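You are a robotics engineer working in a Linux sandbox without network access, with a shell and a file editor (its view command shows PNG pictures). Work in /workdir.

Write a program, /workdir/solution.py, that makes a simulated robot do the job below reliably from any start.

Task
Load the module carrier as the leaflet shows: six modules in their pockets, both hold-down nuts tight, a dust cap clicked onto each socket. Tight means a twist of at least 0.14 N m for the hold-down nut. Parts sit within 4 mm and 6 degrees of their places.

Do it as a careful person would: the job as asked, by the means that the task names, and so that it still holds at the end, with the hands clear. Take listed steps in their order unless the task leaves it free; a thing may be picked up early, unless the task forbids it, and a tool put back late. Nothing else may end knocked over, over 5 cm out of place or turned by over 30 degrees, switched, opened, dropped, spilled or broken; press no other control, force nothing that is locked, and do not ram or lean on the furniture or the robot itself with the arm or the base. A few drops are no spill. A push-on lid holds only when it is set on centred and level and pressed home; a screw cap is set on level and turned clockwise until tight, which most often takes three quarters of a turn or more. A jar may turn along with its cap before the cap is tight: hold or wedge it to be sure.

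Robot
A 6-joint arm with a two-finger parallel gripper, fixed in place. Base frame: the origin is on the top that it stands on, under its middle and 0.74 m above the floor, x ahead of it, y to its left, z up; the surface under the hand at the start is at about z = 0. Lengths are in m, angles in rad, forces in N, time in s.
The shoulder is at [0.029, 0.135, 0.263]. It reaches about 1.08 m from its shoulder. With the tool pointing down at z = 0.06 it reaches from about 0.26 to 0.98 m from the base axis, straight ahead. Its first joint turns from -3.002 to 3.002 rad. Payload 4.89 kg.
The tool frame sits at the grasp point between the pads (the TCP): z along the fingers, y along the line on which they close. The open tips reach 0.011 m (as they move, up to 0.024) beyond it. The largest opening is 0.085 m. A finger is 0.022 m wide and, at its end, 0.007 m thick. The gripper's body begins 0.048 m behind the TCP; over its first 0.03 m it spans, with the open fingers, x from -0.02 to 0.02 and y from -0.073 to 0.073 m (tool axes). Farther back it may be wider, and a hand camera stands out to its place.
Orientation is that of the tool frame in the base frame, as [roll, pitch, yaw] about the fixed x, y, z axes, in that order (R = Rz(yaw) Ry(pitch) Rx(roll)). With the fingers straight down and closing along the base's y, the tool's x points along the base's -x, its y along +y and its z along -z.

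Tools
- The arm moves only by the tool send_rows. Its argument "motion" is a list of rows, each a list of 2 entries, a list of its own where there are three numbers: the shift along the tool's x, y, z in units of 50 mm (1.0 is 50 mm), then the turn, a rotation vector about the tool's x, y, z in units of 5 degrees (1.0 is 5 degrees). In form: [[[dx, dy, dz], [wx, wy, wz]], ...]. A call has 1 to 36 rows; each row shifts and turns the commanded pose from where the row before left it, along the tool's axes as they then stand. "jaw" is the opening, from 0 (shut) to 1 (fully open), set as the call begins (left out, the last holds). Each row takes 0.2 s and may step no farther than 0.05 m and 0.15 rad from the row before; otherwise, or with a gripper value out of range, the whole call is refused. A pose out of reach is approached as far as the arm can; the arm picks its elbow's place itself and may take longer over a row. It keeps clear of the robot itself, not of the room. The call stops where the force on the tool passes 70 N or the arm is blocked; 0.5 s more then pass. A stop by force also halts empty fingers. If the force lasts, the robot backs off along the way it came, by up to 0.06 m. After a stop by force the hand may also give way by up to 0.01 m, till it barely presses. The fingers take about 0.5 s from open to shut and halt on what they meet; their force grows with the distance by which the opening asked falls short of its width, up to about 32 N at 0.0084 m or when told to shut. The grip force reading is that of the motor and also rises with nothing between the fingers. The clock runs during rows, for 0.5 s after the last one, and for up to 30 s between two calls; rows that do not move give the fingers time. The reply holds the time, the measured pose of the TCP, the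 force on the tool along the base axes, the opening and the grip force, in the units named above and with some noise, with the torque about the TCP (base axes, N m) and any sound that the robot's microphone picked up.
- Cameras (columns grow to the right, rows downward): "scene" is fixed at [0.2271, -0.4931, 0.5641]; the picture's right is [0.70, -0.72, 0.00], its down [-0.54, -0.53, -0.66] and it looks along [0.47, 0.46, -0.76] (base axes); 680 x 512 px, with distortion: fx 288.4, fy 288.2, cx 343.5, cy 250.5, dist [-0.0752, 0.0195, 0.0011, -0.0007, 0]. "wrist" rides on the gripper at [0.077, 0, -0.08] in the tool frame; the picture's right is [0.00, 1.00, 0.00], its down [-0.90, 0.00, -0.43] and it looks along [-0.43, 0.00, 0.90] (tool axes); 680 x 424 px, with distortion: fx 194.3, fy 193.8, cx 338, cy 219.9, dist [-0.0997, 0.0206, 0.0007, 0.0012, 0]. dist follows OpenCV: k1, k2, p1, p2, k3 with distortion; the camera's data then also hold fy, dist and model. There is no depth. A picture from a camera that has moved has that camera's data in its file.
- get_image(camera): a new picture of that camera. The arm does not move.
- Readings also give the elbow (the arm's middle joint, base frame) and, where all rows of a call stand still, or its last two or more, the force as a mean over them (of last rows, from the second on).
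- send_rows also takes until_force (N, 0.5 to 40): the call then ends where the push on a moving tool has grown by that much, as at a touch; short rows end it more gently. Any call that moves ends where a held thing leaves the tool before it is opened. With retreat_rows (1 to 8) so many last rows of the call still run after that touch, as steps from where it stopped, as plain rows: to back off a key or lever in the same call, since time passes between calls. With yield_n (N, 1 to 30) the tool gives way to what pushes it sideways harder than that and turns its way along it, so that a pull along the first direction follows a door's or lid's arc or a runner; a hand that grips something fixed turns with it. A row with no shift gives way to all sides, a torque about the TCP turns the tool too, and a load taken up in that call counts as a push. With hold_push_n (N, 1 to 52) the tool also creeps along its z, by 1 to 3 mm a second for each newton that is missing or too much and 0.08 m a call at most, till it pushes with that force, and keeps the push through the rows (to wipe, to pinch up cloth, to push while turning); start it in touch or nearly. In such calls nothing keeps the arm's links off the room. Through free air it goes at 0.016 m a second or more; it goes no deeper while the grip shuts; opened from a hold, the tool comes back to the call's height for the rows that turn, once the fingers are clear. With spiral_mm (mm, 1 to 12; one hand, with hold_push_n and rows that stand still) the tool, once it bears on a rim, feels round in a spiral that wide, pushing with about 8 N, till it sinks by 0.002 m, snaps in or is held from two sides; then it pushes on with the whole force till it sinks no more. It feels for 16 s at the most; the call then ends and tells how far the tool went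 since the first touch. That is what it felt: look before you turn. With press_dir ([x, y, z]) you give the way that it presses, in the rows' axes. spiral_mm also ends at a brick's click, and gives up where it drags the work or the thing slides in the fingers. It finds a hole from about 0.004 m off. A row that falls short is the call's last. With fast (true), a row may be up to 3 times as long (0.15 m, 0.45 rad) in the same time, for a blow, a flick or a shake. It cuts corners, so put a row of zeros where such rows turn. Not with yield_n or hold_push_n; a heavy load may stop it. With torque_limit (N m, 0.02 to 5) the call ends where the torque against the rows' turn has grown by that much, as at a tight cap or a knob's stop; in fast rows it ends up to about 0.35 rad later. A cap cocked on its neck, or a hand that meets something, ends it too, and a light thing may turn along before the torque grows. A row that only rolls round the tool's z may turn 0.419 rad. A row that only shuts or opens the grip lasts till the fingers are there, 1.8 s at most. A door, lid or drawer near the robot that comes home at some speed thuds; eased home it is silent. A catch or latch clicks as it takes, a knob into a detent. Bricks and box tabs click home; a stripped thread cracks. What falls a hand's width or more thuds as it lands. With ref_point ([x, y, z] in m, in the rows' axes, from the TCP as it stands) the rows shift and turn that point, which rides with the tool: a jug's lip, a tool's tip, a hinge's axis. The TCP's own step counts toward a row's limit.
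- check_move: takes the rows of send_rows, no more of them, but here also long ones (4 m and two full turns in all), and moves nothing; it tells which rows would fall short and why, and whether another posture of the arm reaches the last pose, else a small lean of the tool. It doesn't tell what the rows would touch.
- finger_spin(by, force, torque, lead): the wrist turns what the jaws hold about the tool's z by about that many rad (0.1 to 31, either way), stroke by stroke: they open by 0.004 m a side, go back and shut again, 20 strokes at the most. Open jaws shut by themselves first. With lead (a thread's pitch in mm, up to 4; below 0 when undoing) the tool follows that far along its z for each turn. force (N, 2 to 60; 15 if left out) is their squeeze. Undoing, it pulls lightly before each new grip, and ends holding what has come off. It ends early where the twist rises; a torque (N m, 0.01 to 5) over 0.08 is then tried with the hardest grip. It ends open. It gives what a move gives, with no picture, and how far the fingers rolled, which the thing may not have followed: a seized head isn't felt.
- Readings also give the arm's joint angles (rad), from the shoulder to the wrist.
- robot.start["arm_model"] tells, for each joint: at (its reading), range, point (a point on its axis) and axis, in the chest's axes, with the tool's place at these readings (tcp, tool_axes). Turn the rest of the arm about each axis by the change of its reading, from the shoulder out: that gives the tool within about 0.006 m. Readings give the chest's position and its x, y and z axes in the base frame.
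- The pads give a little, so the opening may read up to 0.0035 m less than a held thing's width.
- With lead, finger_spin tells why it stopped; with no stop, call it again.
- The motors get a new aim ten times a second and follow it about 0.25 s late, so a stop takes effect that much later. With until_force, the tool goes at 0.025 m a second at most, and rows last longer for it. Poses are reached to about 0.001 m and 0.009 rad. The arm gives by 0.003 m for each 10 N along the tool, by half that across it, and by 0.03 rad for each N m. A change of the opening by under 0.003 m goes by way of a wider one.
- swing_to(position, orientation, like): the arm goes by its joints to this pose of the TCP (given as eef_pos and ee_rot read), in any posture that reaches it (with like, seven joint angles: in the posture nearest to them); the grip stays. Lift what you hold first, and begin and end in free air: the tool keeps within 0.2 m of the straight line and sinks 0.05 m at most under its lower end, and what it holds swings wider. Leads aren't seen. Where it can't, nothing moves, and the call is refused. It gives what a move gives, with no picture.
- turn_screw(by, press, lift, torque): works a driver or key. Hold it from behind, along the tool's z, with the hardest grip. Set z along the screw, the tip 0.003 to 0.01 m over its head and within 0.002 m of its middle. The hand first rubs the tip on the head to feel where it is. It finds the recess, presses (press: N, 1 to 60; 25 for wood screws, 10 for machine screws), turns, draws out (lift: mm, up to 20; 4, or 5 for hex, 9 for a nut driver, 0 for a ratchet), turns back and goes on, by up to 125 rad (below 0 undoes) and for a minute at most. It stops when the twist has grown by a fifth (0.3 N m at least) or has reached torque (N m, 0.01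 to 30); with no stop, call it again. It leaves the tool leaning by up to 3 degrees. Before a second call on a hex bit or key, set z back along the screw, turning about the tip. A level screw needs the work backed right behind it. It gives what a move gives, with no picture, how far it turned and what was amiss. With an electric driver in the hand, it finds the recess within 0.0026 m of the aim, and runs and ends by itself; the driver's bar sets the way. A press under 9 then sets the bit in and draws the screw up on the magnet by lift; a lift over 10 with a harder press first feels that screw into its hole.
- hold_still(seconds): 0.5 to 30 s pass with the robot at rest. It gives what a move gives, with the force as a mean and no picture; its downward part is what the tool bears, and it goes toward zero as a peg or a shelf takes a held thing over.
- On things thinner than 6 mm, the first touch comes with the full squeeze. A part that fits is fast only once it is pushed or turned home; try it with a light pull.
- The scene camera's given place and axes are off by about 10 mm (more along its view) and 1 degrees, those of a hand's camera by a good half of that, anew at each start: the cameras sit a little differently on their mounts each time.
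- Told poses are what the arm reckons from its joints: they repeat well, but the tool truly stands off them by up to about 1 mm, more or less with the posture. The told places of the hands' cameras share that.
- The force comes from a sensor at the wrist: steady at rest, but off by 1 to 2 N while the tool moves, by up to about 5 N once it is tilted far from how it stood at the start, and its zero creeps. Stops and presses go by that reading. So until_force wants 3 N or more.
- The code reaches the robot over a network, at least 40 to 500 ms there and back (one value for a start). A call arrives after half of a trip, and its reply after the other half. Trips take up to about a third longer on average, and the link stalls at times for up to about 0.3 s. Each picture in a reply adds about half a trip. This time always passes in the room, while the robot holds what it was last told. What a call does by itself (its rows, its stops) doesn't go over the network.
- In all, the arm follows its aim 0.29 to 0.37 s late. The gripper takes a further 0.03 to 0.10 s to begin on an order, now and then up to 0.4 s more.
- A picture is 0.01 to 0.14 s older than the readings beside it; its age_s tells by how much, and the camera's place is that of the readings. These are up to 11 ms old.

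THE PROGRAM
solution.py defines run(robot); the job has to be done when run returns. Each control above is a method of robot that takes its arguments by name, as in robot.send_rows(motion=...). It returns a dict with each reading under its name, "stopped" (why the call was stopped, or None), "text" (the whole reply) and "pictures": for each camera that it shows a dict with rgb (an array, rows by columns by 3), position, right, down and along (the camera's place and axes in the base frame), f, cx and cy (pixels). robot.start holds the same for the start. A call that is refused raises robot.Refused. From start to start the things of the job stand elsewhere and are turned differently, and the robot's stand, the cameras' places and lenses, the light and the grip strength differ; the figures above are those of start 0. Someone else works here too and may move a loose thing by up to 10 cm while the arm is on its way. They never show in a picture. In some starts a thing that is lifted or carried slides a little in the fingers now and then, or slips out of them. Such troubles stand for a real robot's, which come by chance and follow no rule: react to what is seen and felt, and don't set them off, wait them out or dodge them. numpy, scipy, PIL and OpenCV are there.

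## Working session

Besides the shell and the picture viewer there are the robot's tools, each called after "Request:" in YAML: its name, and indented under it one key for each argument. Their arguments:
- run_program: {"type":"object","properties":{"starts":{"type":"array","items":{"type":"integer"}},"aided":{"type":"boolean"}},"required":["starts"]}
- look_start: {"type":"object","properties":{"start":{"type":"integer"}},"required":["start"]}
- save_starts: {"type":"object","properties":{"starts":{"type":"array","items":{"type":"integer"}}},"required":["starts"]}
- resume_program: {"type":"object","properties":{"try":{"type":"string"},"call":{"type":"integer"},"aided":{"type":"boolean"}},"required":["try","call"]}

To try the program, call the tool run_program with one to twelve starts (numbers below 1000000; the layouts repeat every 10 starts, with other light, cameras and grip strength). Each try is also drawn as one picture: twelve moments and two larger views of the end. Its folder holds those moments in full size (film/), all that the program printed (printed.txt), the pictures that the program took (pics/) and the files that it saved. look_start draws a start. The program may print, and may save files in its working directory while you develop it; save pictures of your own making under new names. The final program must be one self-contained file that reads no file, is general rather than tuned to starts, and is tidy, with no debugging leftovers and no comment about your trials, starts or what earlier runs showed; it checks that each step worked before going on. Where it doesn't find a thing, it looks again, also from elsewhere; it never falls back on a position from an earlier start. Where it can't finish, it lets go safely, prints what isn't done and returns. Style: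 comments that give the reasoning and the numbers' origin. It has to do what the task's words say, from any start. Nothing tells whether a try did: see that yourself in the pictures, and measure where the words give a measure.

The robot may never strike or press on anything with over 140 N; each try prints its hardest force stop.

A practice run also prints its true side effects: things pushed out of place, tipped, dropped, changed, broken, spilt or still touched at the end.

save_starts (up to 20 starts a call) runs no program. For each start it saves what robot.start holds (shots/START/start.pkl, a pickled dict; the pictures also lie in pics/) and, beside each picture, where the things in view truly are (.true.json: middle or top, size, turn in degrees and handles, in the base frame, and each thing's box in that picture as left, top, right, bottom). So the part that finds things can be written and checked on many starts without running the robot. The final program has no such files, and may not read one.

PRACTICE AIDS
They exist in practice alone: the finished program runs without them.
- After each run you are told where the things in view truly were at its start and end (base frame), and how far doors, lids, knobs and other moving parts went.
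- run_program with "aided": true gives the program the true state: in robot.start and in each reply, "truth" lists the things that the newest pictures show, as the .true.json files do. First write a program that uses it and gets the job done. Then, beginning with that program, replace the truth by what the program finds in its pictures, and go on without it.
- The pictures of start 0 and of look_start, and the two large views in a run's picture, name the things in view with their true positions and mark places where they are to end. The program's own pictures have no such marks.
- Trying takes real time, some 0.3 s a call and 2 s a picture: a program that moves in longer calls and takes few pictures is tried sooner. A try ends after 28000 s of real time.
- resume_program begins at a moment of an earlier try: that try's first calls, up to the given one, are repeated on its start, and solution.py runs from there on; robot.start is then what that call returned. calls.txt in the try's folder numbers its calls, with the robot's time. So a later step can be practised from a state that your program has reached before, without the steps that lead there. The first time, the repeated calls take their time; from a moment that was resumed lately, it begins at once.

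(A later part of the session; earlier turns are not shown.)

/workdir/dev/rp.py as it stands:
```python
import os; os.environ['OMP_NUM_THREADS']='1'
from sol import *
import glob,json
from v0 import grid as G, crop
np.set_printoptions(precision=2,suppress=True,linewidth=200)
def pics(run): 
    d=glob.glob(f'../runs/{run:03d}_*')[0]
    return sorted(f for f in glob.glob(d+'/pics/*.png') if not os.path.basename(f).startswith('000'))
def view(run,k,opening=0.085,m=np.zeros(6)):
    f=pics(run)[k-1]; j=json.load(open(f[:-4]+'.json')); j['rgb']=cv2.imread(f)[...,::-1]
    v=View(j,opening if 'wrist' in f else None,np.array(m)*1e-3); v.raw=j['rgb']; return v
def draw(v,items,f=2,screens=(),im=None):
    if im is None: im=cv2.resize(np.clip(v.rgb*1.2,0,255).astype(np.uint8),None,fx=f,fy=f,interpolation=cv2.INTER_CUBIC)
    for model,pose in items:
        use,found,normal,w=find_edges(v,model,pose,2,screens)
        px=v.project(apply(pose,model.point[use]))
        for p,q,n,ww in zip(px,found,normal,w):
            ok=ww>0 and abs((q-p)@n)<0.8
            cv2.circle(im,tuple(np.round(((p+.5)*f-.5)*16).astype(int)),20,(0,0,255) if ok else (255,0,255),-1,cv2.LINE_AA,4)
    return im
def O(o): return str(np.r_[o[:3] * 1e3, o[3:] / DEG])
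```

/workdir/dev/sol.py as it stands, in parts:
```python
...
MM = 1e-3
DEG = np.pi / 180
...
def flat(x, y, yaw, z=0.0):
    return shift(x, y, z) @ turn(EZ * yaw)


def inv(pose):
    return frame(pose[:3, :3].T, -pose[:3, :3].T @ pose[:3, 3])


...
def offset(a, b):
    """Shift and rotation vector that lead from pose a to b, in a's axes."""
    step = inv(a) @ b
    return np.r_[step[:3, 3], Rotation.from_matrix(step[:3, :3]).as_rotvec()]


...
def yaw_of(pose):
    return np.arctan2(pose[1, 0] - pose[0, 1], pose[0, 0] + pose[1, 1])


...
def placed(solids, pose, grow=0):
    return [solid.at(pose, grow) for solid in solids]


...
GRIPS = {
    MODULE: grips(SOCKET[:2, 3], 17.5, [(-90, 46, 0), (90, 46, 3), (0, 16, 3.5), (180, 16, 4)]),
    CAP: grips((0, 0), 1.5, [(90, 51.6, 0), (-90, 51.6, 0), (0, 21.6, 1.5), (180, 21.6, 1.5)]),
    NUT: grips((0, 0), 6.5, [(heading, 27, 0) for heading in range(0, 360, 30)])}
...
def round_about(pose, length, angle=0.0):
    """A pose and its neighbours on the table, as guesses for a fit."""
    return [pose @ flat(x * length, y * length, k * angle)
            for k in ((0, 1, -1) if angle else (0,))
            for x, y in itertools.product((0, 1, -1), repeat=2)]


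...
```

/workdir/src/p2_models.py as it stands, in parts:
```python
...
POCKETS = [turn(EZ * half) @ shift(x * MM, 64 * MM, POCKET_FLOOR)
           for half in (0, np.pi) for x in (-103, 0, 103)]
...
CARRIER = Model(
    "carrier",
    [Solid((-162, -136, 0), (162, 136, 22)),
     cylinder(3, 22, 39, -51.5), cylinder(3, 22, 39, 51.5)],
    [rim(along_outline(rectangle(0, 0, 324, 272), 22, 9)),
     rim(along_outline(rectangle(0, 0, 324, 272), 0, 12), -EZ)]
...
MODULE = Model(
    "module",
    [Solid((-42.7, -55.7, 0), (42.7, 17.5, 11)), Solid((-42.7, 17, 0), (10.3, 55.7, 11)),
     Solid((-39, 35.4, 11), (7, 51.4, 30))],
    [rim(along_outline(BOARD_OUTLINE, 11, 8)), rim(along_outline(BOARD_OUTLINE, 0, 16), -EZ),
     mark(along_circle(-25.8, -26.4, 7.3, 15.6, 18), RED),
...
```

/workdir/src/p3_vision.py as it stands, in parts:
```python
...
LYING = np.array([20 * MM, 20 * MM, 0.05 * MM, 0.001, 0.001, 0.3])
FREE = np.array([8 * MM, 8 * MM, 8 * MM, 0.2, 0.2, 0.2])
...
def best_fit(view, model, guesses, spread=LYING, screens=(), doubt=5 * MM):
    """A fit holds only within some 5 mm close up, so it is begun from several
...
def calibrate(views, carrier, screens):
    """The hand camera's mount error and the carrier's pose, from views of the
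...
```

View /workdir/pics/a.png

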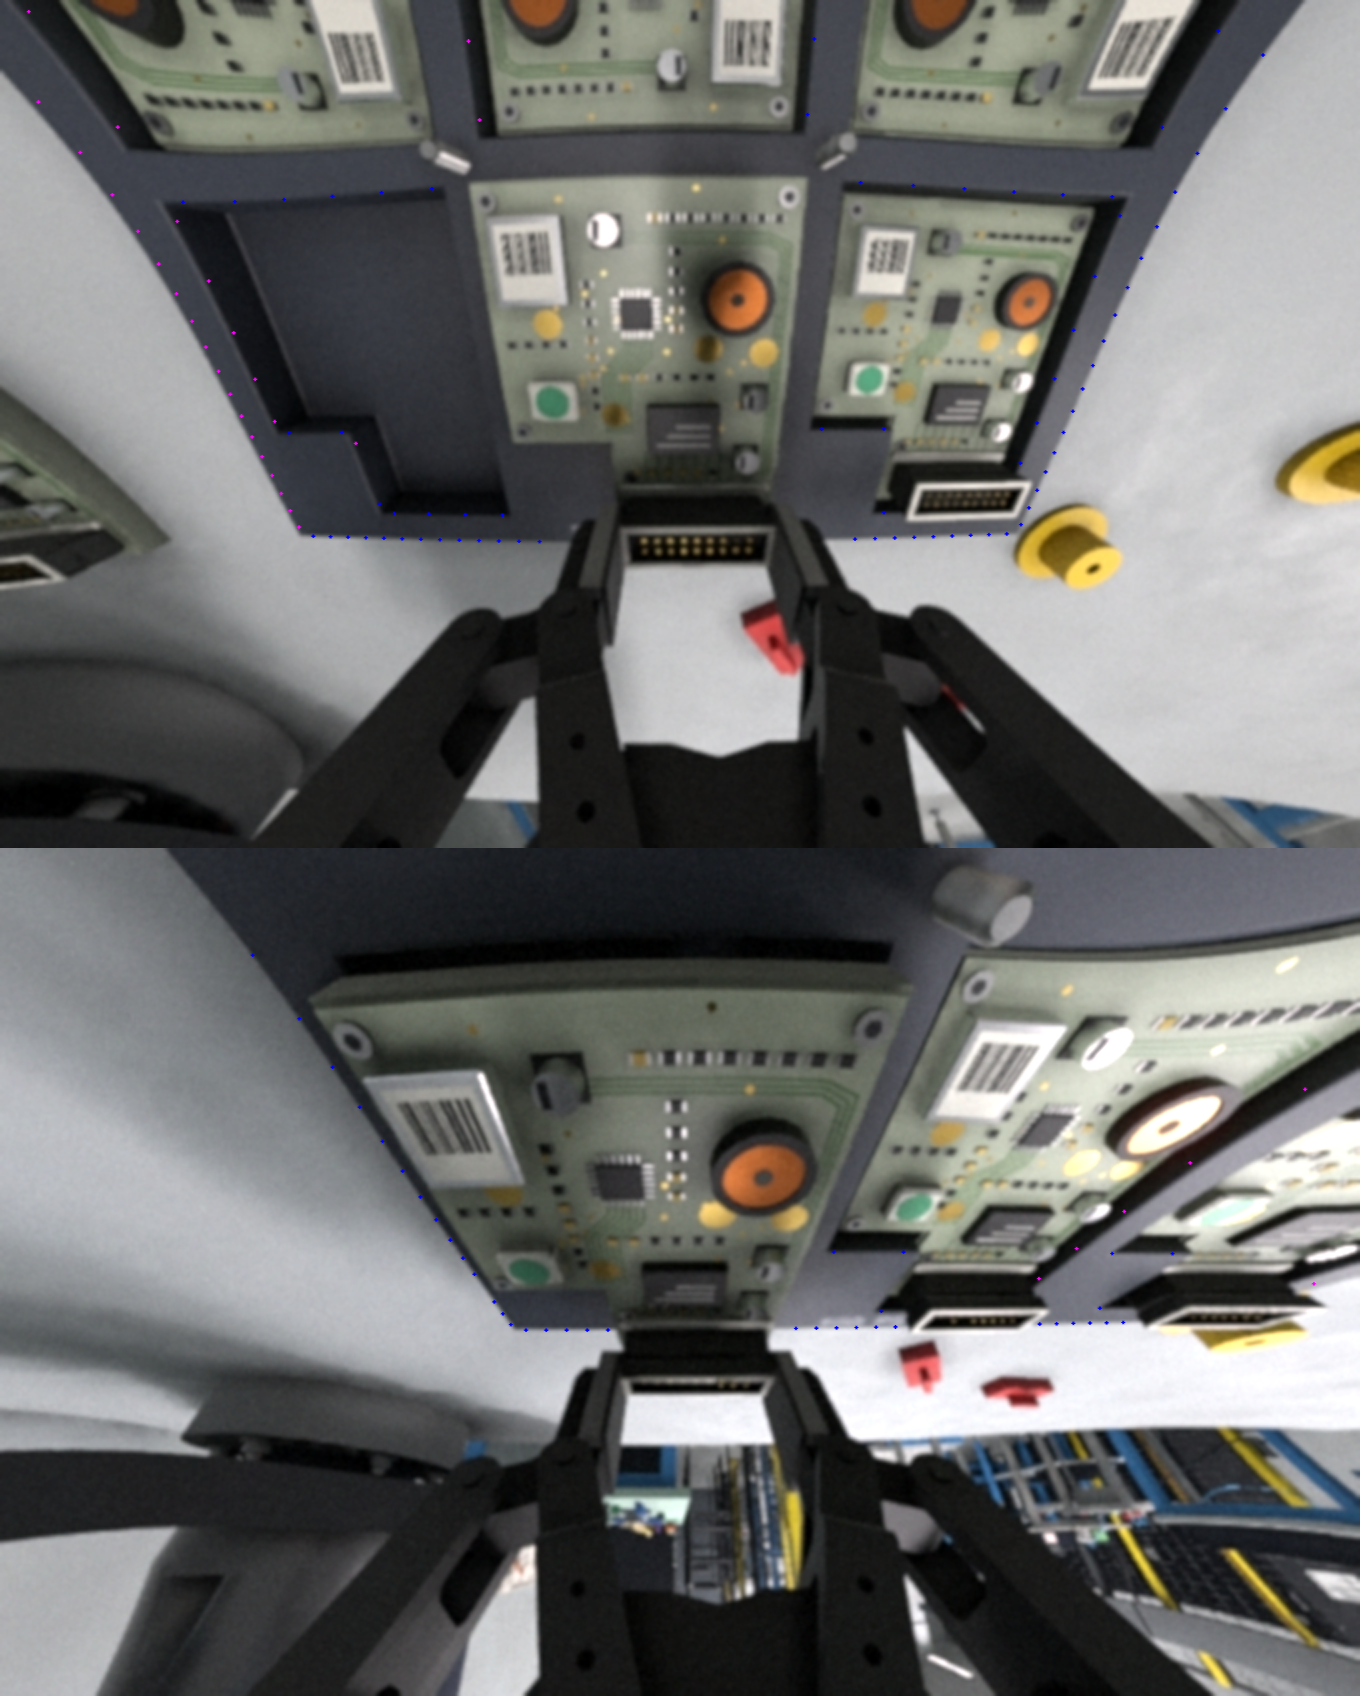

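```bash
cd /workdir/dev && cat > t10.py <<'E'
from rp import *
m=[-6.4,-2.7,-2.3,-6.2,6.8,3.0]
C=flat(0.5533,-0.0351,-45.1*DEG)
V=[view(8,k,0.085,m) for k in (5,6,7,8)]
mm,CC=calibrate(V,C,[]); print(mm*1e3,CC[:2,3],yaw_of(CC)/DEG)
mods=[placed(MODULE.solids,C@p) for p in POCKETS]
ims=[]
for k,n in [(14,0),(15,0),(19,1),(20,1),(24,2),(25,2),(29,3),(30,3),(34,4),(35,4),(39,5),(40,5),(41,5),(42,5),(46,6),(47,6)]:
    v=view(8,k,0.046 if k<45 else .0264,mm*1e3)
    sc=sum(mods[:n],[])
    if k<45:
        g=[g for g in GRIPS[MODULE] if abs(g.lean-(0 if k<38 else -30*DEG))<1e-3][0]
        sc=sc+placed(MODULE.solids,v.tool@inv(g.tool))
    out=[]
    for sp in (LYING,np.array([.02,.02,.001,.003,.003,.3]),FREE):
        p,s=best_fit(v,CARRIER,round_about(C,6*MM),sp,screens=sc)
        P=POCKETS[min(n,5)]
        out.append(O(offset(C@P,p@P))+' %.2f'%s)
    print(k,*out)
E
python3 t10.py
```

```text
[-6.64 -2.62 -2.3  -6.05  7.33  3.28] [ 0.55 -0.04] -45.04802623057718
14 [-0.52 -0.91  0.03  0.01  0.01 -0.04] 1.00 [-0.6  -1.03  0.26  0.01  0.05 -0.01] 1.00 [-0.6  -1.06  0.35  0.04  0.07 -0.  ] 1.00
15 [-0.75 -0.76  0.09  0.07 -0.02 -0.05] 0.97 [-0.73 -0.9   0.47  0.02  0.04 -0.01] 0.99 [-0.71 -0.89  0.48  0.03  0.04 -0.01] 0.99
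19 [-0.82 -0.23  0.08  0.03  0.03  0.04] 0.96 [-0.74 -0.32  0.37  0.    0.13  0.05] 0.99 [-0.69 -0.31  0.38  0.01  0.16  0.06] 0.99
20 [-0.55 -0.41  0.13  0.07 -0.    0.01] 0.70 [-0.78 -0.6   0.74  0.    0.15  0.06] 1.00 [-0.72 -0.61  0.75 -0.    0.18  0.07] 1.00
24 [-1.13  1.01 -0.1   0.04  0.09  0.14] 0.83 [-0.91  0.75 -0.15  0.06  0.25  0.1 ] 0.98 [-0.86  0.79 -0.34  0.06  0.32  0.11] 0.98
25 [-0.76  0.58  0.06  0.05  0.02  0.05] 0.77 [-0.78  0.42  0.28  0.11  0.17  0.12] 0.97 [-0.73  0.39  0.18  0.14  0.23  0.13] 0.99
29 [-0.79 -0.42 -0.05  0.02 -0.05 -0.07] 0.96 [-0.94 -0.55 -0.01 -0.04 -0.13 -0.04] 1.00 [-0.94 -0.5  -0.25 -0.11 -0.2  -0.06] 1.00
30 [-0.82 -0.32  0.06  0.05 -0.01 -0.03] 0.91 [-0.79 -0.47  0.31 -0.06 -0.09 -0.04] 0.95 [-0.87 -0.41  0.07 -0.12 -0.22 -0.08] 1.00
34 [-1.04 -0.12  0.04 -0.   -0.02  0.03] 0.99 [-1.08 -0.14  0.21 -0.09 -0.07  0.03] 1.00 [-1.11 -0.14  0.19 -0.13 -0.09  0.03] 1.00
35 [-1.56  0.22  0.07  0.03  0.01  0.05] 0.73 [-0.98  0.1   0.7  -0.1  -0.06  0.04] 1.00 [-0.99  0.11  0.68 -0.14 -0.07  0.04] 1.00
39 [-2.26  2.49 -0.03  0.02  0.04  0.4 ] 0.79 [-1.45  0.64  0.66  0.01  0.06  0.02] 0.95 [-1.4   0.7   0.55 -0.05  0.12  0.05] 0.95
40 [-0.4   2.13 -0.05 -0.01  0.02  0.05] 0.86 [-1.4   0.31  1.04 -0.11  0.09  0.06] 1.00 [-1.33  0.4   0.98 -0.27  0.13  0.01] 1.00
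41 [-2.44  1.67 -0.03  0.01  0.03  0.06] 0.79 [-1.43  0.72  0.79 -0.01  0.05  0.07] 0.95 [-1.41  1.04  0.55 -0.18  0.14  0.12] 0.95
42 [-0.22  1.75 -0.05 -0.01  0.02 -0.05] 0.85 [-0.95  0.43  0.73 -0.11  0.1  -0.01] 1.00 [-0.9   0.56  0.67 -0.24  0.15 -0.02] 1.00
46 [-0.39  0.42  0.08 -0.   -0.02 -0.02] 1.00 [-0.42  0.53  0.33 -0.06 -0.05 -0.02] 0.99 [-0.39  0.69  0.24 -0.15 -0.05 -0.01] 1.00
47 [-0.14  0.58  0.12 -0.   -0.03  0.03] 0.96 [-0.16  0.75  0.44 -0.08 -0.1   0.05] 0.97 [-0.15  0.9   0.38 -0.16 -0.11  0.05] 0.97
```

```bash
cd /workdir && cat dev/e5.py dev/e6.py | cut -c1-220; for r in 004 005 006; do echo == $r; cut -c1-260 runs/${r}*/printed.txt | head -60; done
```

```text
def extra(r,robot): return {k:v for k,v in r.items() if k not in robot.start and k not in('mean force',"joints allow a turn about the tool's z of")}
def run(robot):
    x=X(robot); D=np.radians
    car=(0.55317,-0.03558,D(-44.38)); mod=(0.35442,-0.17759,D(137.96))
    g=fr(mod,[-0.016,0.0434,0.0385]); Rg=down(mod[2]-D(90))
    x.go(g+[0,0,0.04],Rg,jaw=0.75,quiet=True); x.go(g,quiet=True); x.p,x.R=pose_of(x.last); x.go(g,Rg,quiet=True)
    x.go(g,jaw=0,still=4,quiet=True); x.go(g+[0,0,0.04],quiet=True)
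    pk=(*fr(car,[0.103,-0.064,0])[:2],car[2]+np.pi)
    h=fr(pk,[-0.016,0.0434,0.0385+0.006]); Rg=down(pk[2]-D(90))
    x.go(h+[0,0,0.034],Rg,quiet=True); x.p,x.R=pose_of(x.last); x.go(h+[0,0,0.022],Rg,quiet=True); tr(x.shot('over')['reply'],'control',h)
    r=x.go(h-[0,0,0.004],step=0.003,until_force=5); 
    x.go(x.p,jaw=0.75,still=3,quiet=True); x.go(x.p+[0,0,0.05],quiet=True); tr(x.shot('placed')['reply'],'control',h)
    cap=(0.48729,-0.35996,D(-56.02+180))
    g=fr(cap,[0,0,0.0365])
    x.go(g+[0,0,0.05],down(cap[2]),jaw=0.25,quiet=True); fine(x,g)
    x.go(g,jaw=0,still=3,quiet=True); x.go(g+[0,0,0.06],quiet=True); tr(x.shot('clift')['reply'],'cap',g)
    Rg=down(pk[2])
    for off in [(0,0.003),(0,0.002),(0,0.001),(0,-0.001),(0,-0.002),(0,-0.003),(0.003,0),(0.002,0),(0.001,0),(-0.001,0),(-0.002,0),(-0.003,0),(0,0)]:
        h=fr(pk,[-0.016+off[0],0.0434+off[1],0.0365+0.036])
        x.go(h+[0,0,0.006],Rg,quiet=True); x.p,x.R=pose_of(x.last); x.go(h+[0,0,0.003],Rg,quiet=True)
        r=x.go(h-[0,0,0.012],step=0.001,until_force=3,quiet=True); print(off,'bottom above socket top %.1f'%((r['eef_pos'][2]-h[2])*1e3),r['ft_force'],extra(r,robot))
        t=x.shot('t')['reply']; tr(t,'control',h); tr(t,'cap',h)
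        if off!=(0,0): x.go(x.p+[0,0,0.01],quiet=True)
    for k in range(14):
        r=x.go(x.p-[0,0,0.001],still=2,quiet=True); x.p=x.p*0+x.p; print(r['eef_pos'],r['ft_force'],r['stopped'],extra(r,robot))
        if r['ft_force'][2]>35: break
    tr(x.shot('cin')['reply'],'cap',h)
    for k in range(10):
        r=x.go(x.p+[0,0,0.002],still=2,quiet=True); print(r['eef_pos'],r['ft_force'],r['stopped'],extra(r,robot))
    t=x.shot('t')['reply']; tr(t,'control',h); tr(t,'cap',h)
    x.go(h-[0,0,0.008],step=0.002,until_force=5)
    x.go(x.p,jaw=0.3,still=3,quiet=True); x.go(x.p+[0,0,0.06],quiet=True); t=x.shot('t')['reply']; tr(t,'control',h); tr(t,'cap',h)
    # drag
    m=np.array([0.726,-0.211,0.016+0.024])
    x.go(m+[0,0,0.05],down(D(160)),jaw=0,quiet=True); tr(x.shot('t')['reply'],'control',m)
    r=x.go(m-[0,0,0.004],step=0.002,until_force=4)
    r=x.go(x.p-[0,0,0.002],still=2)
    r=x.go(x.p+[0.04,0,0],step=0.005); tr(x.shot('t')['reply'],'control',m)
    x.save()
import pickle
def rows_of(a,poses):
    out=[]
    for b in poses:
        o=offset(a,b); out.append([(o[:3]/0.05).tolist(),(o[3:]/(5*DEG)).tolist()]); a=b
    return out
def run(robot):
    r=robot.start
    A=frame(Rotation.from_euler('xyz',r['ee_rot']).as_matrix(),r['eef_pos'])
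    a=stance(A); print(a,Postures([a]).joints,r['joint angles'])
    rng=np.random.default_rng(0); out=[]
    while len(out)<700:
        k=len(out)
        if k<300: c=np.array([rng.uniform(-1.9,0.9),rng.uniform(0.0,0.32),rng.uniform(0.03,0.2),rng.uniform(-0.3,1.3),np.pi/2+rng.normal(0,0.35),rng.uniform(-3,3)])
        elif k<600: c=np.array([rng.uniform(-1.9,0.9),rng.uniform(0.25,1.05),rng.uniform(0.03,0.3),rng.uniform(-1.2,1.0),np.pi/2+rng.normal(0,0.35),rng.uniform(-3,3)])
        else: c=np.array([rng.uniform(-0.5,1.9),rng.uniform(0.15,0.4),rng.uniform(0.1,0.4),rng.uniform(-0.3,.3),np.pi/2+rng.normal(0,0.15),rng.uniform(-3,3)])
        J=Postures([c]).joints[0]
        if not (0.06<J[2]<2.85 and -1.1<J[3]): continue
        m=np.array([c[0],0.55,0.3,0,np.pi/2,c[5]])
        S=np.r_[np.linspace(a,m,11)[1:],np.linspace(m,c,27)[1:]]
        try: q=robot.check_move(motion=rows_of(A,Postures(S).tools))
        except robot.Refused as e: print('refused',e); continue
        out.append((S,q))
    pickle.dump(out,open('checks.pkl','wb'))
    print(out[0][1],out[1][1],out[2][1])
== 004
go [ 0.3372 -0.2205  0.098 ] err mm [-0.2  0.1  0.2] deg [-0.21  0.   -0.12] F [0.4, 0.1, 0.7] T [-0.02, 0.06, 0.02] op 0.0389 0.1 stop None pics [] t 2.1
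go [ 0.3372 -0.2205  0.05  ] err mm [-0.1 -0.2 -0.7] deg [-0.03 -0.11 -0.07] F [0.1, -0.1, 0.6] T [0.02, 0.0, 0.0] op 0.0389 0.1 stop None pics [] t 4.2
go [ 0.3372 -0.2205  0.026 ] err mm [ 0.1 -0.1 11.2] deg [-0.09  0.   -0.07] F [0.1, 0.2, 0.6] T [-0.02, 0.0, 0.0] op 0.0389 0.1 stop stopped in row 9: the force on the tool changed by as much as was asked; the commanded pose now lies on the row's line, as far
   >> clock: 6.7 | eef_pos: [0.3373, -0.2206, 0.0372] | ee_rot: [3.14, 0.0, 2.409] | ft_force: [0.1, 0.2, 0.6] | wrist_torque: [-0.02, 0.0, 0.0] | opening: 0.0389 | finger_force: 0.1 | stopped in row 9: the force on the tool changed by as much as was asked; th
go [ 0.3372 -0.2205  0.038 ] err mm [0.2 0.  0. ] deg [ 0.06 -0.11 -0.  ] F [0.1, 0.1, 0.3] T [-0.01, 0.0, 0.01] op 0.0389 0.1 stop None pics [] t 8.5
go [ 0.3372 -0.2205  0.038 ] err mm [-0.6  0.2  0.3] deg [ 0.06 -0.11 -0.  ] F [0.3, 0.0, 0.3] T [-0.05, 0.03, 0.0] op 0.0161 30.8 stop None pics [] t 10.3
   >> clock: 10.3 | eef_pos: [0.3366, -0.2203, 0.0383] | ee_rot: [3.141, 0.002, 2.409] | ft_force: [0.3, 0.0, 0.3] | mean force: [-0.07, 0.16, 1.15] | wrist_torque: [-0.05, 0.03, 0.0] | opening: 0.0161 | finger_force: 30.8
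go [ 0.3372 -0.2205  0.078 ] err mm [-0.7  0.1  0.1] deg [ 0.18 -0.11 -0.  ] F [0.2, 0.1, -1.0] T [-0.05, 0.05, 0.0] op 0.0161 30.8 stop None pics [] t 11.9
   >> clock: 11.9 | eef_pos: [0.3365, -0.2204, 0.0781] | ee_rot: [-3.14, 0.002, 2.409] | ft_force: [0.2, 0.1, -1.0] | mean force: [-0.32, 0.48, -0.93] | wrist_torque: [-0.05, 0.05, 0.0] | opening: 0.0161 | finger_force: 30.8
   truth tested control module [0.355, -0.177, 0.054] 138.0 2 [0.037, 0.07]
go [ 0.5631 -0.1956  0.074 ] err mm [-0.1 -0.5  0.1] deg [ 0.09 -0.17 -0.06] F [-0.4, 0.1, -0.6] T [-0.04, -0.04, 0.0] op 0.0161 30.7 stop None pics [] t 14.9
   truth tested control module [0.583, -0.154, 0.046] 136.0 6 [0.027, 0.066]
go [ 0.5631 -0.1956  0.04  ] err mm [ 0.1 -0.3 21.2] deg [ 0.02 -0.17 -0.06] F [-0.3, 0.1, 1.0] T [-0.05, -0.1, 0.02] op 0.0161 30.7 stop stopped in row 7: the force on the tool changed by as much as was asked; the commanded pose now lies on the row's line, as
   >> clock: 17.0 | eef_pos: [0.5632, -0.1959, 0.0612] | ee_rot: [3.142, 0.003, 2.368] | ft_force: [-0.3, 0.1, 1.0] | wrist_torque: [-0.05, -0.1, 0.02] | opening: 0.0161 | finger_force: 30.7 | stopped in row 7: the force on the tool changed by as much as was a
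   truth tested control module [0.583, -0.154, 0.034] 136.0 6 [0.014, 0.053]
go [ 0.5632 -0.1959  0.0612] err mm [-1.  -0.1  0.3] deg [0.07 0.17 0.29] F [0.2, 0.2, 0.7] T [-0.03, 0.03, 0.0] op 0.0345 0.0 stop None pics [] t 19.0
   >> clock: 19.0 | eef_pos: [0.5622, -0.196, 0.0615] | ee_rot: [-3.14, 0.0, 2.363] | ft_force: [0.2, 0.2, 0.7] | mean force: [-0.09, 0.2, 0.73] | wrist_torque: [-0.03, 0.03, 0.0] | opening: 0.0345 | finger_force: 0.0
go [ 0.5632 -0.1959  0.1112] err mm [-0.5  0.   0.3] deg [0.07 0.17 0.29] F [-0.1, 0.3, -0.1] T [-0.05, -0.03, 0.0] op 0.0345 0.0 stop None pics [] t 20.1
   truth tested control module [0.583, -0.153, 0.029] 136.0 12 [0.006, 0.053]
go [ 0.4873 -0.36    0.0855] err mm [-1.6 -0.3 -0.1] deg [0.21 0.4  0.16] F [0.2, 0.6, 0.3] T [-0.07, 0.04, 0.0] op 0.0216 0.0 stop None pics [] t 22.0
go [ 0.4873 -0.36    0.0355] err mm [ 0.   0.2 -0.5] deg [-0.09 -0.    0.16] F [-0.3, 0.2, 0.2] T [-0.03, -0.05, 0.02] op 0.0216 0.0 stop None pics [] t 24.0
go [ 0.4873 -0.36    0.0355] err mm [ 0.2 -0.1  0.6] deg [-0.09 -0.11  0.16] F [-0.6, 0.0, 2.4] T [-0.06, -0.02, 0.01] op 0.0048 27.8 stop None pics [] t 25.9
   >> clock: 25.9 | eef_pos: [0.4875, -0.3601, 0.0361] | ee_rot: [3.14, 0.002, 2.161] | ft_force: [-0.6, 0.0, 2.4] | mean force: [-0.59, 0.25, 2.49] | wrist_torque: [-0.06, -0.02, 0.01] | opening: 0.0048 | finger_force: 27.8
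go [ 0.4873 -0.36    0.0955] err mm [ 0. -0.  0.] deg [-0.09 -0.    0.16] F [-0.1, 0.6, -0.2] T [-0.07, 0.0, 0.0] op 0.0048 28.5 stop None pics [] t 27.6
   >> clock: 27.6 | eef_pos: [0.4873, -0.36, 0.0955] | ee_rot: [3.14, 0.0, 2.161] | ft_force: [-0.1, 0.6, -0.2] | mean force: [-0.1, 0.48, 0.1] | wrist_torque: [-0.07, 0.0, 0.0] | opening: 0.0048 | finger_force: 28.5
   truth dust cap [0.488, -0.36, 0.07] -56.0 0 [0.059, 0.08]
go [ 0.5631 -0.1956  0.0915] err mm [-0.5 -0.2 -0.4] deg [-0.21 -0.11 -0.17] F [-0.1, -0.2, 0.5] T [0.03, -0.04, 0.03] op 0.0048 27.9 stop None pics [] t 30.4
go [ 0.5631 -0.1956  0.0755] err mm [ 0.5 -0.2  3.4] deg [ 0.03 -0.63 -0.06] F [-2.3, 0.5, 17.9] T [-0.11, -0.17, -0.01] op 0.0048 28.0 stop None pics [] t 32.2
   truth dust cap [0.564, -0.196, 0.053] -44.0 1 [0.042, 0.064]
[0.564, -0.1959, 0.0788] [-3.1, 0.4, 20.8] None ['mean force', "joints allow a turn about the tool's z of"] None
[0.5643, -0.1961, 0.0787] [-4.3, 1.0, 25.3] None ['mean force', "joints allow a turn about the tool's z of"] None
[0.5643, -0.1962, 0.0783] [-2.7, 0.8, 26.0] None ['mean force', "joints allow a turn about the tool's z of"] None
[0.5644, -0.1963, 0.0776] [-3.6, 1.2, 29.0] None ['mean force', "joints allow a turn about the tool's z of"] None
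[0.5646, -0.1964, 0.0774] [-4.2, 2.7, 32.8] None ['mean force', "joints allow a turn about the tool's z of"] None
[0.5648, -0.1966, 0.0772] [-4.0, 1.7, 33.7] None ['mean force', "joints allow a turn about the tool's z of"] None
[0.565, -0.197, 0.0772] [-4.9, 2.7, 40.2] None ['mean force', "joints allow a turn about the tool's z of"] None
   >> clock: 41.7 | eef_pos: [0.565, -0.197, 0.0772] | ee_rot: [3.138, 0.005, 2.368] | ft_force: [-4.9, 2.7, 40.2] | mean force: [-5.49, 2.56, 39.66] | wrist_torque: [0.12, -0.03, 0.04] | opening: 0.0048 | finger_force: 27.9
   truth dust cap [0.565, -0.197, 0.053] -44.0 1 [0.042, 0.064]
go [ 0.5646 -0.1964  0.0774] err mm [ 0.   0.3 -3.7] deg [ 0.24 -0.    0.06] F [-1.5, 1.4, 23.3] T [-0.01, -0.05, 0.02] op 0.0292 6.0 stop None pics [] t 44.0
   >> clock: 44.0 | eef_pos: [0.5646, -0.1961, 0.0737] | ee_rot: [-3.141, 0.005, 2.367] | ft_force: [-1.5, 1.4, 23.3] | mean force: [-1.15, 0.78, 23.69] | wrist_torque: [-0.01, -0.05, 0.02] | opening: 0.0292 | finger_force: 6.0
go [ 0.5646 -0.1964  0.1274] err mm [ -1.4   1.8 -35.7] deg [ 0.18  0.4  -0.06] F [0.6, 0.2, 0.7] T [-0.04, 0.05, 0.02] op 0.0304 3.1 stop stopped in row 2: the held thing left the tool; the commanded pose is now the measured one pics [] t 45.1
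   truth dust cap [0.564, -0.196, 0.054] -45.0 1 [0.043, 0.065]
go [ 0.5933 -0.3008  0.091 ] err mm [-0.  -0.1 -1.2] deg [-0.07 -0.11 -0.  ] F [-0.1, 0.5, 0.5] T [-0.07, -0.03, 0.01] op 0.0467 0.1 stop None pics [] t 46.6
go [ 0.5933 -0.3008  0.031 ] err mm [-0.1 -0.4 -0.3] deg [0.23 0.17 0.06] F [-0.2, 0.3, 0.4] T [-0.05, -0.04, 0.02] op 0.0467 0.1 stop None pics [] t 48.6
go [ 0.5933 -0.3008  0.031 ] err mm [-0.1 -0.4  0.2] deg [0.23 0.17 0.06] F [-0.1, 0.1, 0.5] T [-0.04, -0.01, 0.02] op 0.0265 30.6 stop None pics [] t 50.5
   >> clock: 50.5 | eef_pos: [0.5932, -0.3012, 0.0312] | ee_rot: [-3.138, -0.005, 2.368] | ft_force: [-0.1, 0.1, 0.5] | mean force: [-0.11, 0.33, 0.52] | wrist_torque: [-0.04, -0.01, 0.02] | opening: 0.0265 | finger_force: 30.6
go [ 0.5933 -0.3008  0.091 ] err mm [-0.  -0.3  0.2] deg [0.23 0.17 0.06] F [-0.3, 0.4, 0.0] T [-0.05, -0.06, 0.02] op 0.0265 31.3 stop None pics [] t 52.2
   >> clock: 52.2 | eef_pos: [0.5933, -0.3011, 0.0912] | ee_rot: [-3.138, -0.005, 2.368] | ft_force: [-0.3, 0.4, 0.0] | mean force: [-0.15, 0.45, -0.09] | wrist_torque: [-0.05, -0.06, 0.02] | opening: 0.0265 | finger_force: 31.3
   truth hold-down nut [0.593, -0.301, 0.071] -147.0 0 [0.06, 0.082]
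go [ 0.59   -0.0716  0.09  ] err mm [-0.6  0.2 -0.1] deg [-0.35 -0.    0.  ] F [0.0, 0.2, 0.4] T [-0.03, -0.03, 0.0] op 0.0265 30.3 stop None pics [] t 55.2
go [ 0.59   -0.0716  0.073 ] err mm [-0.3  0.3 -0.8] deg [ 0.11 -0.23  0.06] F [0.1, 0.4, 0.3] T [-0.05, -0.02, 0.04] op 0.0265 30.9 stop None pics [] t 57.0
   truth hold-down nut [0.59, -0.071, 0.052] -147.0 0 [0.041, 0.063]
go [ 0.59   -0.0716  0.055 ] err mm [-0.3  0.2  5.2] deg [ 0.11 -0.23  0.06] F [-0.3, 0.2, 1.0] T [-0.02, -0.08, 0.02] op 0.0265 30.1 stop stopped in row 8: the force on the tool changed by as much as was asked; the commanded pose now lies on the row's line, a
   >> clock: 59.4 | eef_pos: [0.5897, -0.0714, 0.0602] | ee_rot: [-3.14, 0.002, 2.368] | ft_force: [-0.3, 0.2, 1.0] | wrist_torque: [-0.02, -0.08, 0.02] | opening: 0.0265 | finger_force: 30.1 | stopped in row 8: the force on the tool changed by as much as was 
   truth hold-down nut [0.59, -0.071, 0.04] -148.0 0 [0.029, 0.051]
   >> clock: 123.1 | eef_pos: [0.589, -0.0716, 0.0567] | ee_rot: [3.14, -0.004, 0.11] | ft_force: [-0.5, 0.2, 0.7] | mean force: [-0.43, 0.06, 0.63] | wrist_torque: [-0.01, -0.08, 0.03] | opening: 0.0391 | finger_force: 0.0 | fingers rolled: 17.977 | strokes: 
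   truth hold-down nut [0.589, -0.071, 0.037] -105.0 0 [0.026, 0.048]
   >> clock: 184.7 | eef_pos: [0.588, -0.0706, 0.0537] | ee_rot: [3.133, 0.0, 0.115] | ft_force: [-0.2, 0.0, 0.5] | mean force: [-0.25, 0.06, 0.35] | wrist_torque: [0.02, -0.07, 0.02] | opening: 0.038 | finger_force: 0.0 | fingers rolled: 15.708 | strokes: 6
   truth hold-down nut [0.588, -0.071, 0.035] 75.0 0 [0.024, 0.046]
   >> clock: 218.9 | eef_pos: [0.5876, -0.0702, 0.0533] | ee_rot: [-3.133, 0.016, 2.581] | ft_force: [0.0, 0.0, 0.4] | mean force: [-0.07, 0.02, 0.38] | wrist_torque: [0.03, -0.02, 0.01] | opening: 0.038 | finger_force: 0.2 | fingers rolled: 3.508 | strokes: 4
== 005
===== A
   >> clock: 6.3 | eef_pos: [0.3372, -0.2206, 0.0403] | ee_rot: [3.138, 0.002, 2.405] | ft_force: [0.0, -0.1, 0.3] | mean force: [-0.13, 0.05, 0.96] | wrist_torque: [-0.05, 0.0, -0.01] | opening: 0.0161 | finger_force: 30.8
   truth tested control module [0.355, -0.177, 0.055] 138.0 0 [0.04, 0.07]
   >> clock: 11.6 | eef_pos: [0.3369, -0.2203, 0.0798] | ee_rot: [3.138, 0.002, 2.405] | ft_force: [0.0, -0.1, -0.8] | mean force: [0.07, 0.05, -0.82] | wrist_torque: [-0.02, 0.01, 0.0] | opening: 0.0161 | finger_force: 30.6
   truth tested control module [0.355, -0.177, 0.055] 138.0 0 [0.04, 0.07]
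   truth tested control module [0.355, -0.177, 0.055] 138.0 0 [0.04, 0.07]
   truth tested control module [0.355, -0.177, 0.054] 138.0 0 [0.039, 0.069]
   truth tested control module [0.355, -0.177, 0.055] 138.0 0 [0.04, 0.07]
go [ 0.3372 -0.2205  0.04  ] err mm [ 0.3 -0.1  0.5] deg [-0.21 -0.11  0.16] F [0.1, 0.3, -0.4] T [-0.09, 0.01, 0.0] op 0.0161 31.1 stop None pics [] t 32.8
   truth tested control module [0.355, -0.177, 0.015] 138.0 0 [0.0, 0.03]
   truth tested control module [0.355, -0.177, 0.015] 138.0 0 [0.0, 0.03]
===== A2
   >> clock: 40.6 | eef_pos: [0.3299, -0.2138, 0.04] | ee_rot: [3.14, -0.005, 2.405] | ft_force: [-0.1, 0.1, 0.6] | mean force: [-0.17, 0.26, 0.75] | wrist_torque: [0.05, -0.06, 0.03] | opening: 0.0161 | finger_force: 30.5
   truth tested control module [0.355, -0.177, 0.055] 138.0 0 [0.04, 0.07]
   >> clock: 45.9 | eef_pos: [0.3297, -0.2137, 0.0799] | ee_rot: [-3.138, -0.004, 2.405] | ft_force: [0.1, 0.3, -0.8] | mean force: [-0.03, 0.15, -0.92] | wrist_torque: [-0.07, 0.02, 0.02] | opening: 0.0161 | finger_force: 30.7
   truth tested control module [0.355, -0.177, 0.055] 138.0 0 [0.04, 0.07]
   truth tested control module [0.355, -0.177, 0.055] 138.0 0 [0.04, 0.07]
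   truth tested control module [0.355, -0.176, 0.054] 138.0 0 [0.039, 0.07]
   truth tested control module [0.355, -0.177, 0.048] 138.0 1 [0.032, 0.064]
go [ 0.3298 -0.2138  0.04  ] err mm [ 0.5 -0.1  6. ] deg [0.21 0.   0.16] F [-1.2, 2.1, 18.2] T [-0.07, 0.01, 0.02] op 0.0161 30.5 stop None pics [] t 67.0
   truth tested control module [0.356, -0.178, 0.015] 138.0 0 [0.0, 0.03]
   truth tested control module [0.35, -0.183, 0.015] 138.0 0 [0.0, 0.03]
===== B
   >> clock: 76.6 | eef_pos: [0.3375, -0.2206, 0.0369] | ee_rot: [3.14, -0.002, 0.836] | ft_force: [0.0, 0.0, 0.2] | mean force: [-0.07, 0.09, 0.8] | wrist_torque: [-0.04, -0.05, 0.01] | opening: 0.046 | finger_force: 30.0
   truth tested control module [0.35, -0.183, 0.055] 138.0 0 [0.04, 0.07]
   >> clock: 81.9 | eef_pos: [0.3372, -0.2204, 0.077] | ee_rot: [3.14, -0.002, 0.836] | ft_force: [0.3, 0.2, -1.0] | mean force: [0.14, 0.12, -0.93] | wrist_torque: [-0.05, 0.06, 0.02] | opening: 0.046 | finger_force: 30.9
   truth tested control module [0.35, -0.183, 0.055] 138.0 0 [0.04, 0.07]
   truth tested control module [0.35, -0.183, 0.055] 138.0 0 [0.04, 0.07]
   truth tested control module [0.35, -0.182, 0.055] 138.0 0 [0.04, 0.07]
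   truth tested control module [0.35, -0.182, 0.055] 138.0 0 [0.04, 0.07]
go [ 0.3372 -0.2205  0.0375] err mm [ 0.6  0.3 -0.2] deg [-0.09  0.11  0.06] F [0.2, 0.0, -0.3] T [-0.03, 0.01, 0.02] op 0.046 30.7 stop None pics [] t 102.9
   truth tested control module [0.35, -0.183, 0.015] 138.0 0 [0.0, 0.03]
   truth tested control module [0.35, -0.183, 0.015] 138.0 0 [0.0, 0.03]
== 006
   truth tested control module [0.583, -0.152, 0.043] 135.0 0 [0.028, 0.058]
go [ 0.5631 -0.1956  0.0405] err mm [-0.2  0.2  4.3] deg [0.02 0.11 0.13] F [0.4, 0.2, 1.3] T [-0.01, 0.07, 0.02] op 0.046 30.8 stop stopped in row 9: the force on the tool changed by as much as was asked; the commanded pose now lies on the row's line, as far 
   truth tested control module [0.583, -0.152, 0.021] 135.0 0 [0.006, 0.036]
go [ 0.4873 -0.36    0.0365] err mm [ 0.  -0.1  0. ] deg [0.21 0.29 0.11] F [-0.1, 0.0, 0.6] T [0.01, -0.02, 0.02] op 0.0212 0.0 stop None pics [] t 22.4
   truth dust cap [0.487, -0.36, 0.07] -56.0 1 [0.059, 0.081]
(0, 0.003) bottom above socket top -0.3 [-0.1, 0.0, 1.5] {'stopped in row 6': "the force on the tool changed by as much as was asked; the commanded pose now lies on the row's line, as far along as the tool got"}
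   truth tested control module [0.583, -0.152, 0.021] 135.0 0 [0.006, 0.036]
   truth dust cap [0.561, -0.198, 0.046] -44.0 1 [0.036, 0.057]
(0, 0.002) bottom above socket top 0.0 [-0.1, -0.1, 1.7] {'stopped in row 6': "the force on the tool changed by as much as was asked; the commanded pose now lies on the row's line, as far along as the tool got"}
   truth tested control module [0.583, -0.152, 0.021] 135.0 0 [0.006, 0.036]
   truth dust cap [0.562, -0.197, 0.046] -45.0 1 [0.036, 0.057]
(0, 0.001) bottom above socket top -2.0 [0.2, -0.1, 0.2] {'stopped in row 8': "the force on the tool changed by as much as was asked; the commanded pose now lies on the row's line, as far along as the tool got"}
   truth tested control module [0.582, -0.153, 0.021] 136.0 0 [0.006, 0.036]
   truth dust cap [0.562, -0.195, 0.044] -44.0 0 [0.034, 0.055]
(0, -0.001) bottom above socket top 0.2 [0.1, -0.1, 1.7] {'stopped in row 7': "the force on the tool changed by as much as was asked; the commanded pose now lies on the row's line, as far along as the tool got"}
   truth tested control module [0.582, -0.153, 0.021] 136.0 0 [0.006, 0.036]
   truth dust cap [0.564, -0.194, 0.047] -44.0 1 [0.036, 0.057]
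(0, -0.002) bottom above socket top 0.0 [0.0, 0.2, 1.4] {'stopped in row 6': "the force on the tool changed by as much as was asked; the commanded pose now lies on the row's line, as far along as the tool got"}
   truth tested control module [0.582, -0.153, 0.021] 136.0 0 [0.006, 0.036]
   truth dust cap [0.565, -0.194, 0.046] -45.0 0 [0.036, 0.057]
(0, -0.003) bottom above socket top 0.2 [0.5, 0.3, 1.9] {'stopped in row 6': "the force on the tool changed by as much as was asked; the commanded pose now lies on the row's line, as far along as the tool got"}
   truth tested control module [0.582, -0.153, 0.021] 136.0 0 [0.006, 0.036]
   truth dust cap [0.565, -0.194, 0.047] -44.0 1 [0.036, 0.057]
(0.003, 0) bottom above socket top -0.2 [0.1, 0.2, 1.2] {'stopped in row 7': "the force on the tool changed by as much as was asked; the commanded pose now lies on the row's line, as far along as the tool got"}
   truth tested control module [0.582, -0.153, 0.021] 136.0 0 [0.006, 0.036]
   truth dust cap [0.561, -0.193, 0.046] -45.0 0 [0.036, 0.057]
(0.002, 0) bottom above socket top -0.2 [-0.2, 0.3, 1.7] {'stopped in row 6': "the force on the tool changed by as much as was asked; the commanded pose now lies on the row's line, as far along as the tool got"}
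   truth tested control module [0.582, -0.153, 0.021] 136.0 0 [0.006, 0.036]
   truth dust cap [0.562, -0.194, 0.046] -45.0 0 [0.036, 0.057]
(0.001, 0) bottom above socket top -7.3 [0.3, -0.4, 0.4] {'heard': 'snap', 'stopped in row 13': "the force on the tool changed by as much as was asked; the commanded pose now lies on the row's line, as far along as the tool got"}
   truth tested control module [0.581, -0.153, 0.021] 135.0 1 [0.006, 0.037]
   truth dust cap [0.562, -0.195, 0.039] -44.0 1 [0.028, 0.05]
(-0.001, 0) bottom above socket top -0.2 [-0.7, 1.0, -1.1] {'stopped in row 6': "the force on the tool changed by as much as was asked; the commanded pose now lies on the row's line, as far along as the tool got"}
   truth tested control module [0.583, -0.154, 0.028] 135.0 1 [0.013, 0.044]
   truth dust cap [0.564, -0.196, 0.046] -44.0 1 [0.036, 0.057]
(-0.002, 0) bottom above socket top 7.1 [0.2, 0.0, 0.2] {'stopped in row 4': "the force on the tool changed by as much as was asked; the commanded pose now lies on the row's line, as far along as the tool got"}
   truth tested control module [0.585, -0.155, 0.036] 135.0 3 [0.019, 0.053]
   truth dust cap [0.564, -0.196, 0.054] -44.0 3 [0.042, 0.066]
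(-0.003, 0) bottom above socket top 7.2 [-0.1, 0.4, 1.2] {'stopped in row 2': "the force on the tool changed by as much as was asked; the commanded pose now lies on the row's line, as far along as the tool got"}
   truth tested control module [0.586, -0.156, 0.036] 135.0 3 [0.018, 0.053]
   truth dust cap [0.566, -0.197, 0.054] -44.0 3 [0.042, 0.066]
(0, 0) bottom above socket top 6.7 [-0.3, 0.3, 1.3] {'stopped in row 2': "the force on the tool changed by as much as was asked; the commanded pose now lies on the row's line, as far along as the tool got"}
   truth tested control module [0.583, -0.154, 0.036] 135.0 3 [0.018, 0.053]
   truth dust cap [0.562, -0.195, 0.054] -44.0 3 [0.042, 0.066]
[0.5629, -0.1954, 0.0792] [-1.1, 0.7, 3.2] None {}
[0.5629, -0.1954, 0.0791] [-1.9, 1.1, 5.3] None {}
[0.5631, -0.1957, 0.0792] [-2.3, 0.9, 8.3] None {}
[0.5632, -0.1957, 0.0792] [-3.2, 1.8, 10.7] None {}
[0.5633, -0.1957, 0.0791] [-4.3, 2.4, 13.3] None {}
[0.5633, -0.1957, 0.0788] [-5.6, 3.1, 15.3] None {}
[0.5636, -0.1955, 0.0788] [-5.0, 2.9, 15.6] None {}
[0.5635, -0.1954, 0.0785] [-5.6, 3.1, 17.9] None {}
[0.5633, -0.1952, 0.078] [-4.1, 3.2, 19.1] None {}
[0.5635, -0.1953, 0.0779] [-6.8, 4.0, 23.0] None {}
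[0.5637, -0.1954, 0.0779] [-6.3, 3.5, 22.8] None {}
[0.5635, -0.1953, 0.0776] [-4.9, 3.9, 24.7] None {}
[0.5637, -0.1955, 0.0775] [-5.6, 4.0, 27.2] None {}
[0.5637, -0.1956, 0.0774] [-6.4, 4.5, 29.9] None {}
   truth dust cap [0.564, -0.196, 0.052] -44.0 6 [0.039, 0.066]
[0.5639, -0.1957, 0.0775] [-4.8, 3.6, 25.4] None {}
```

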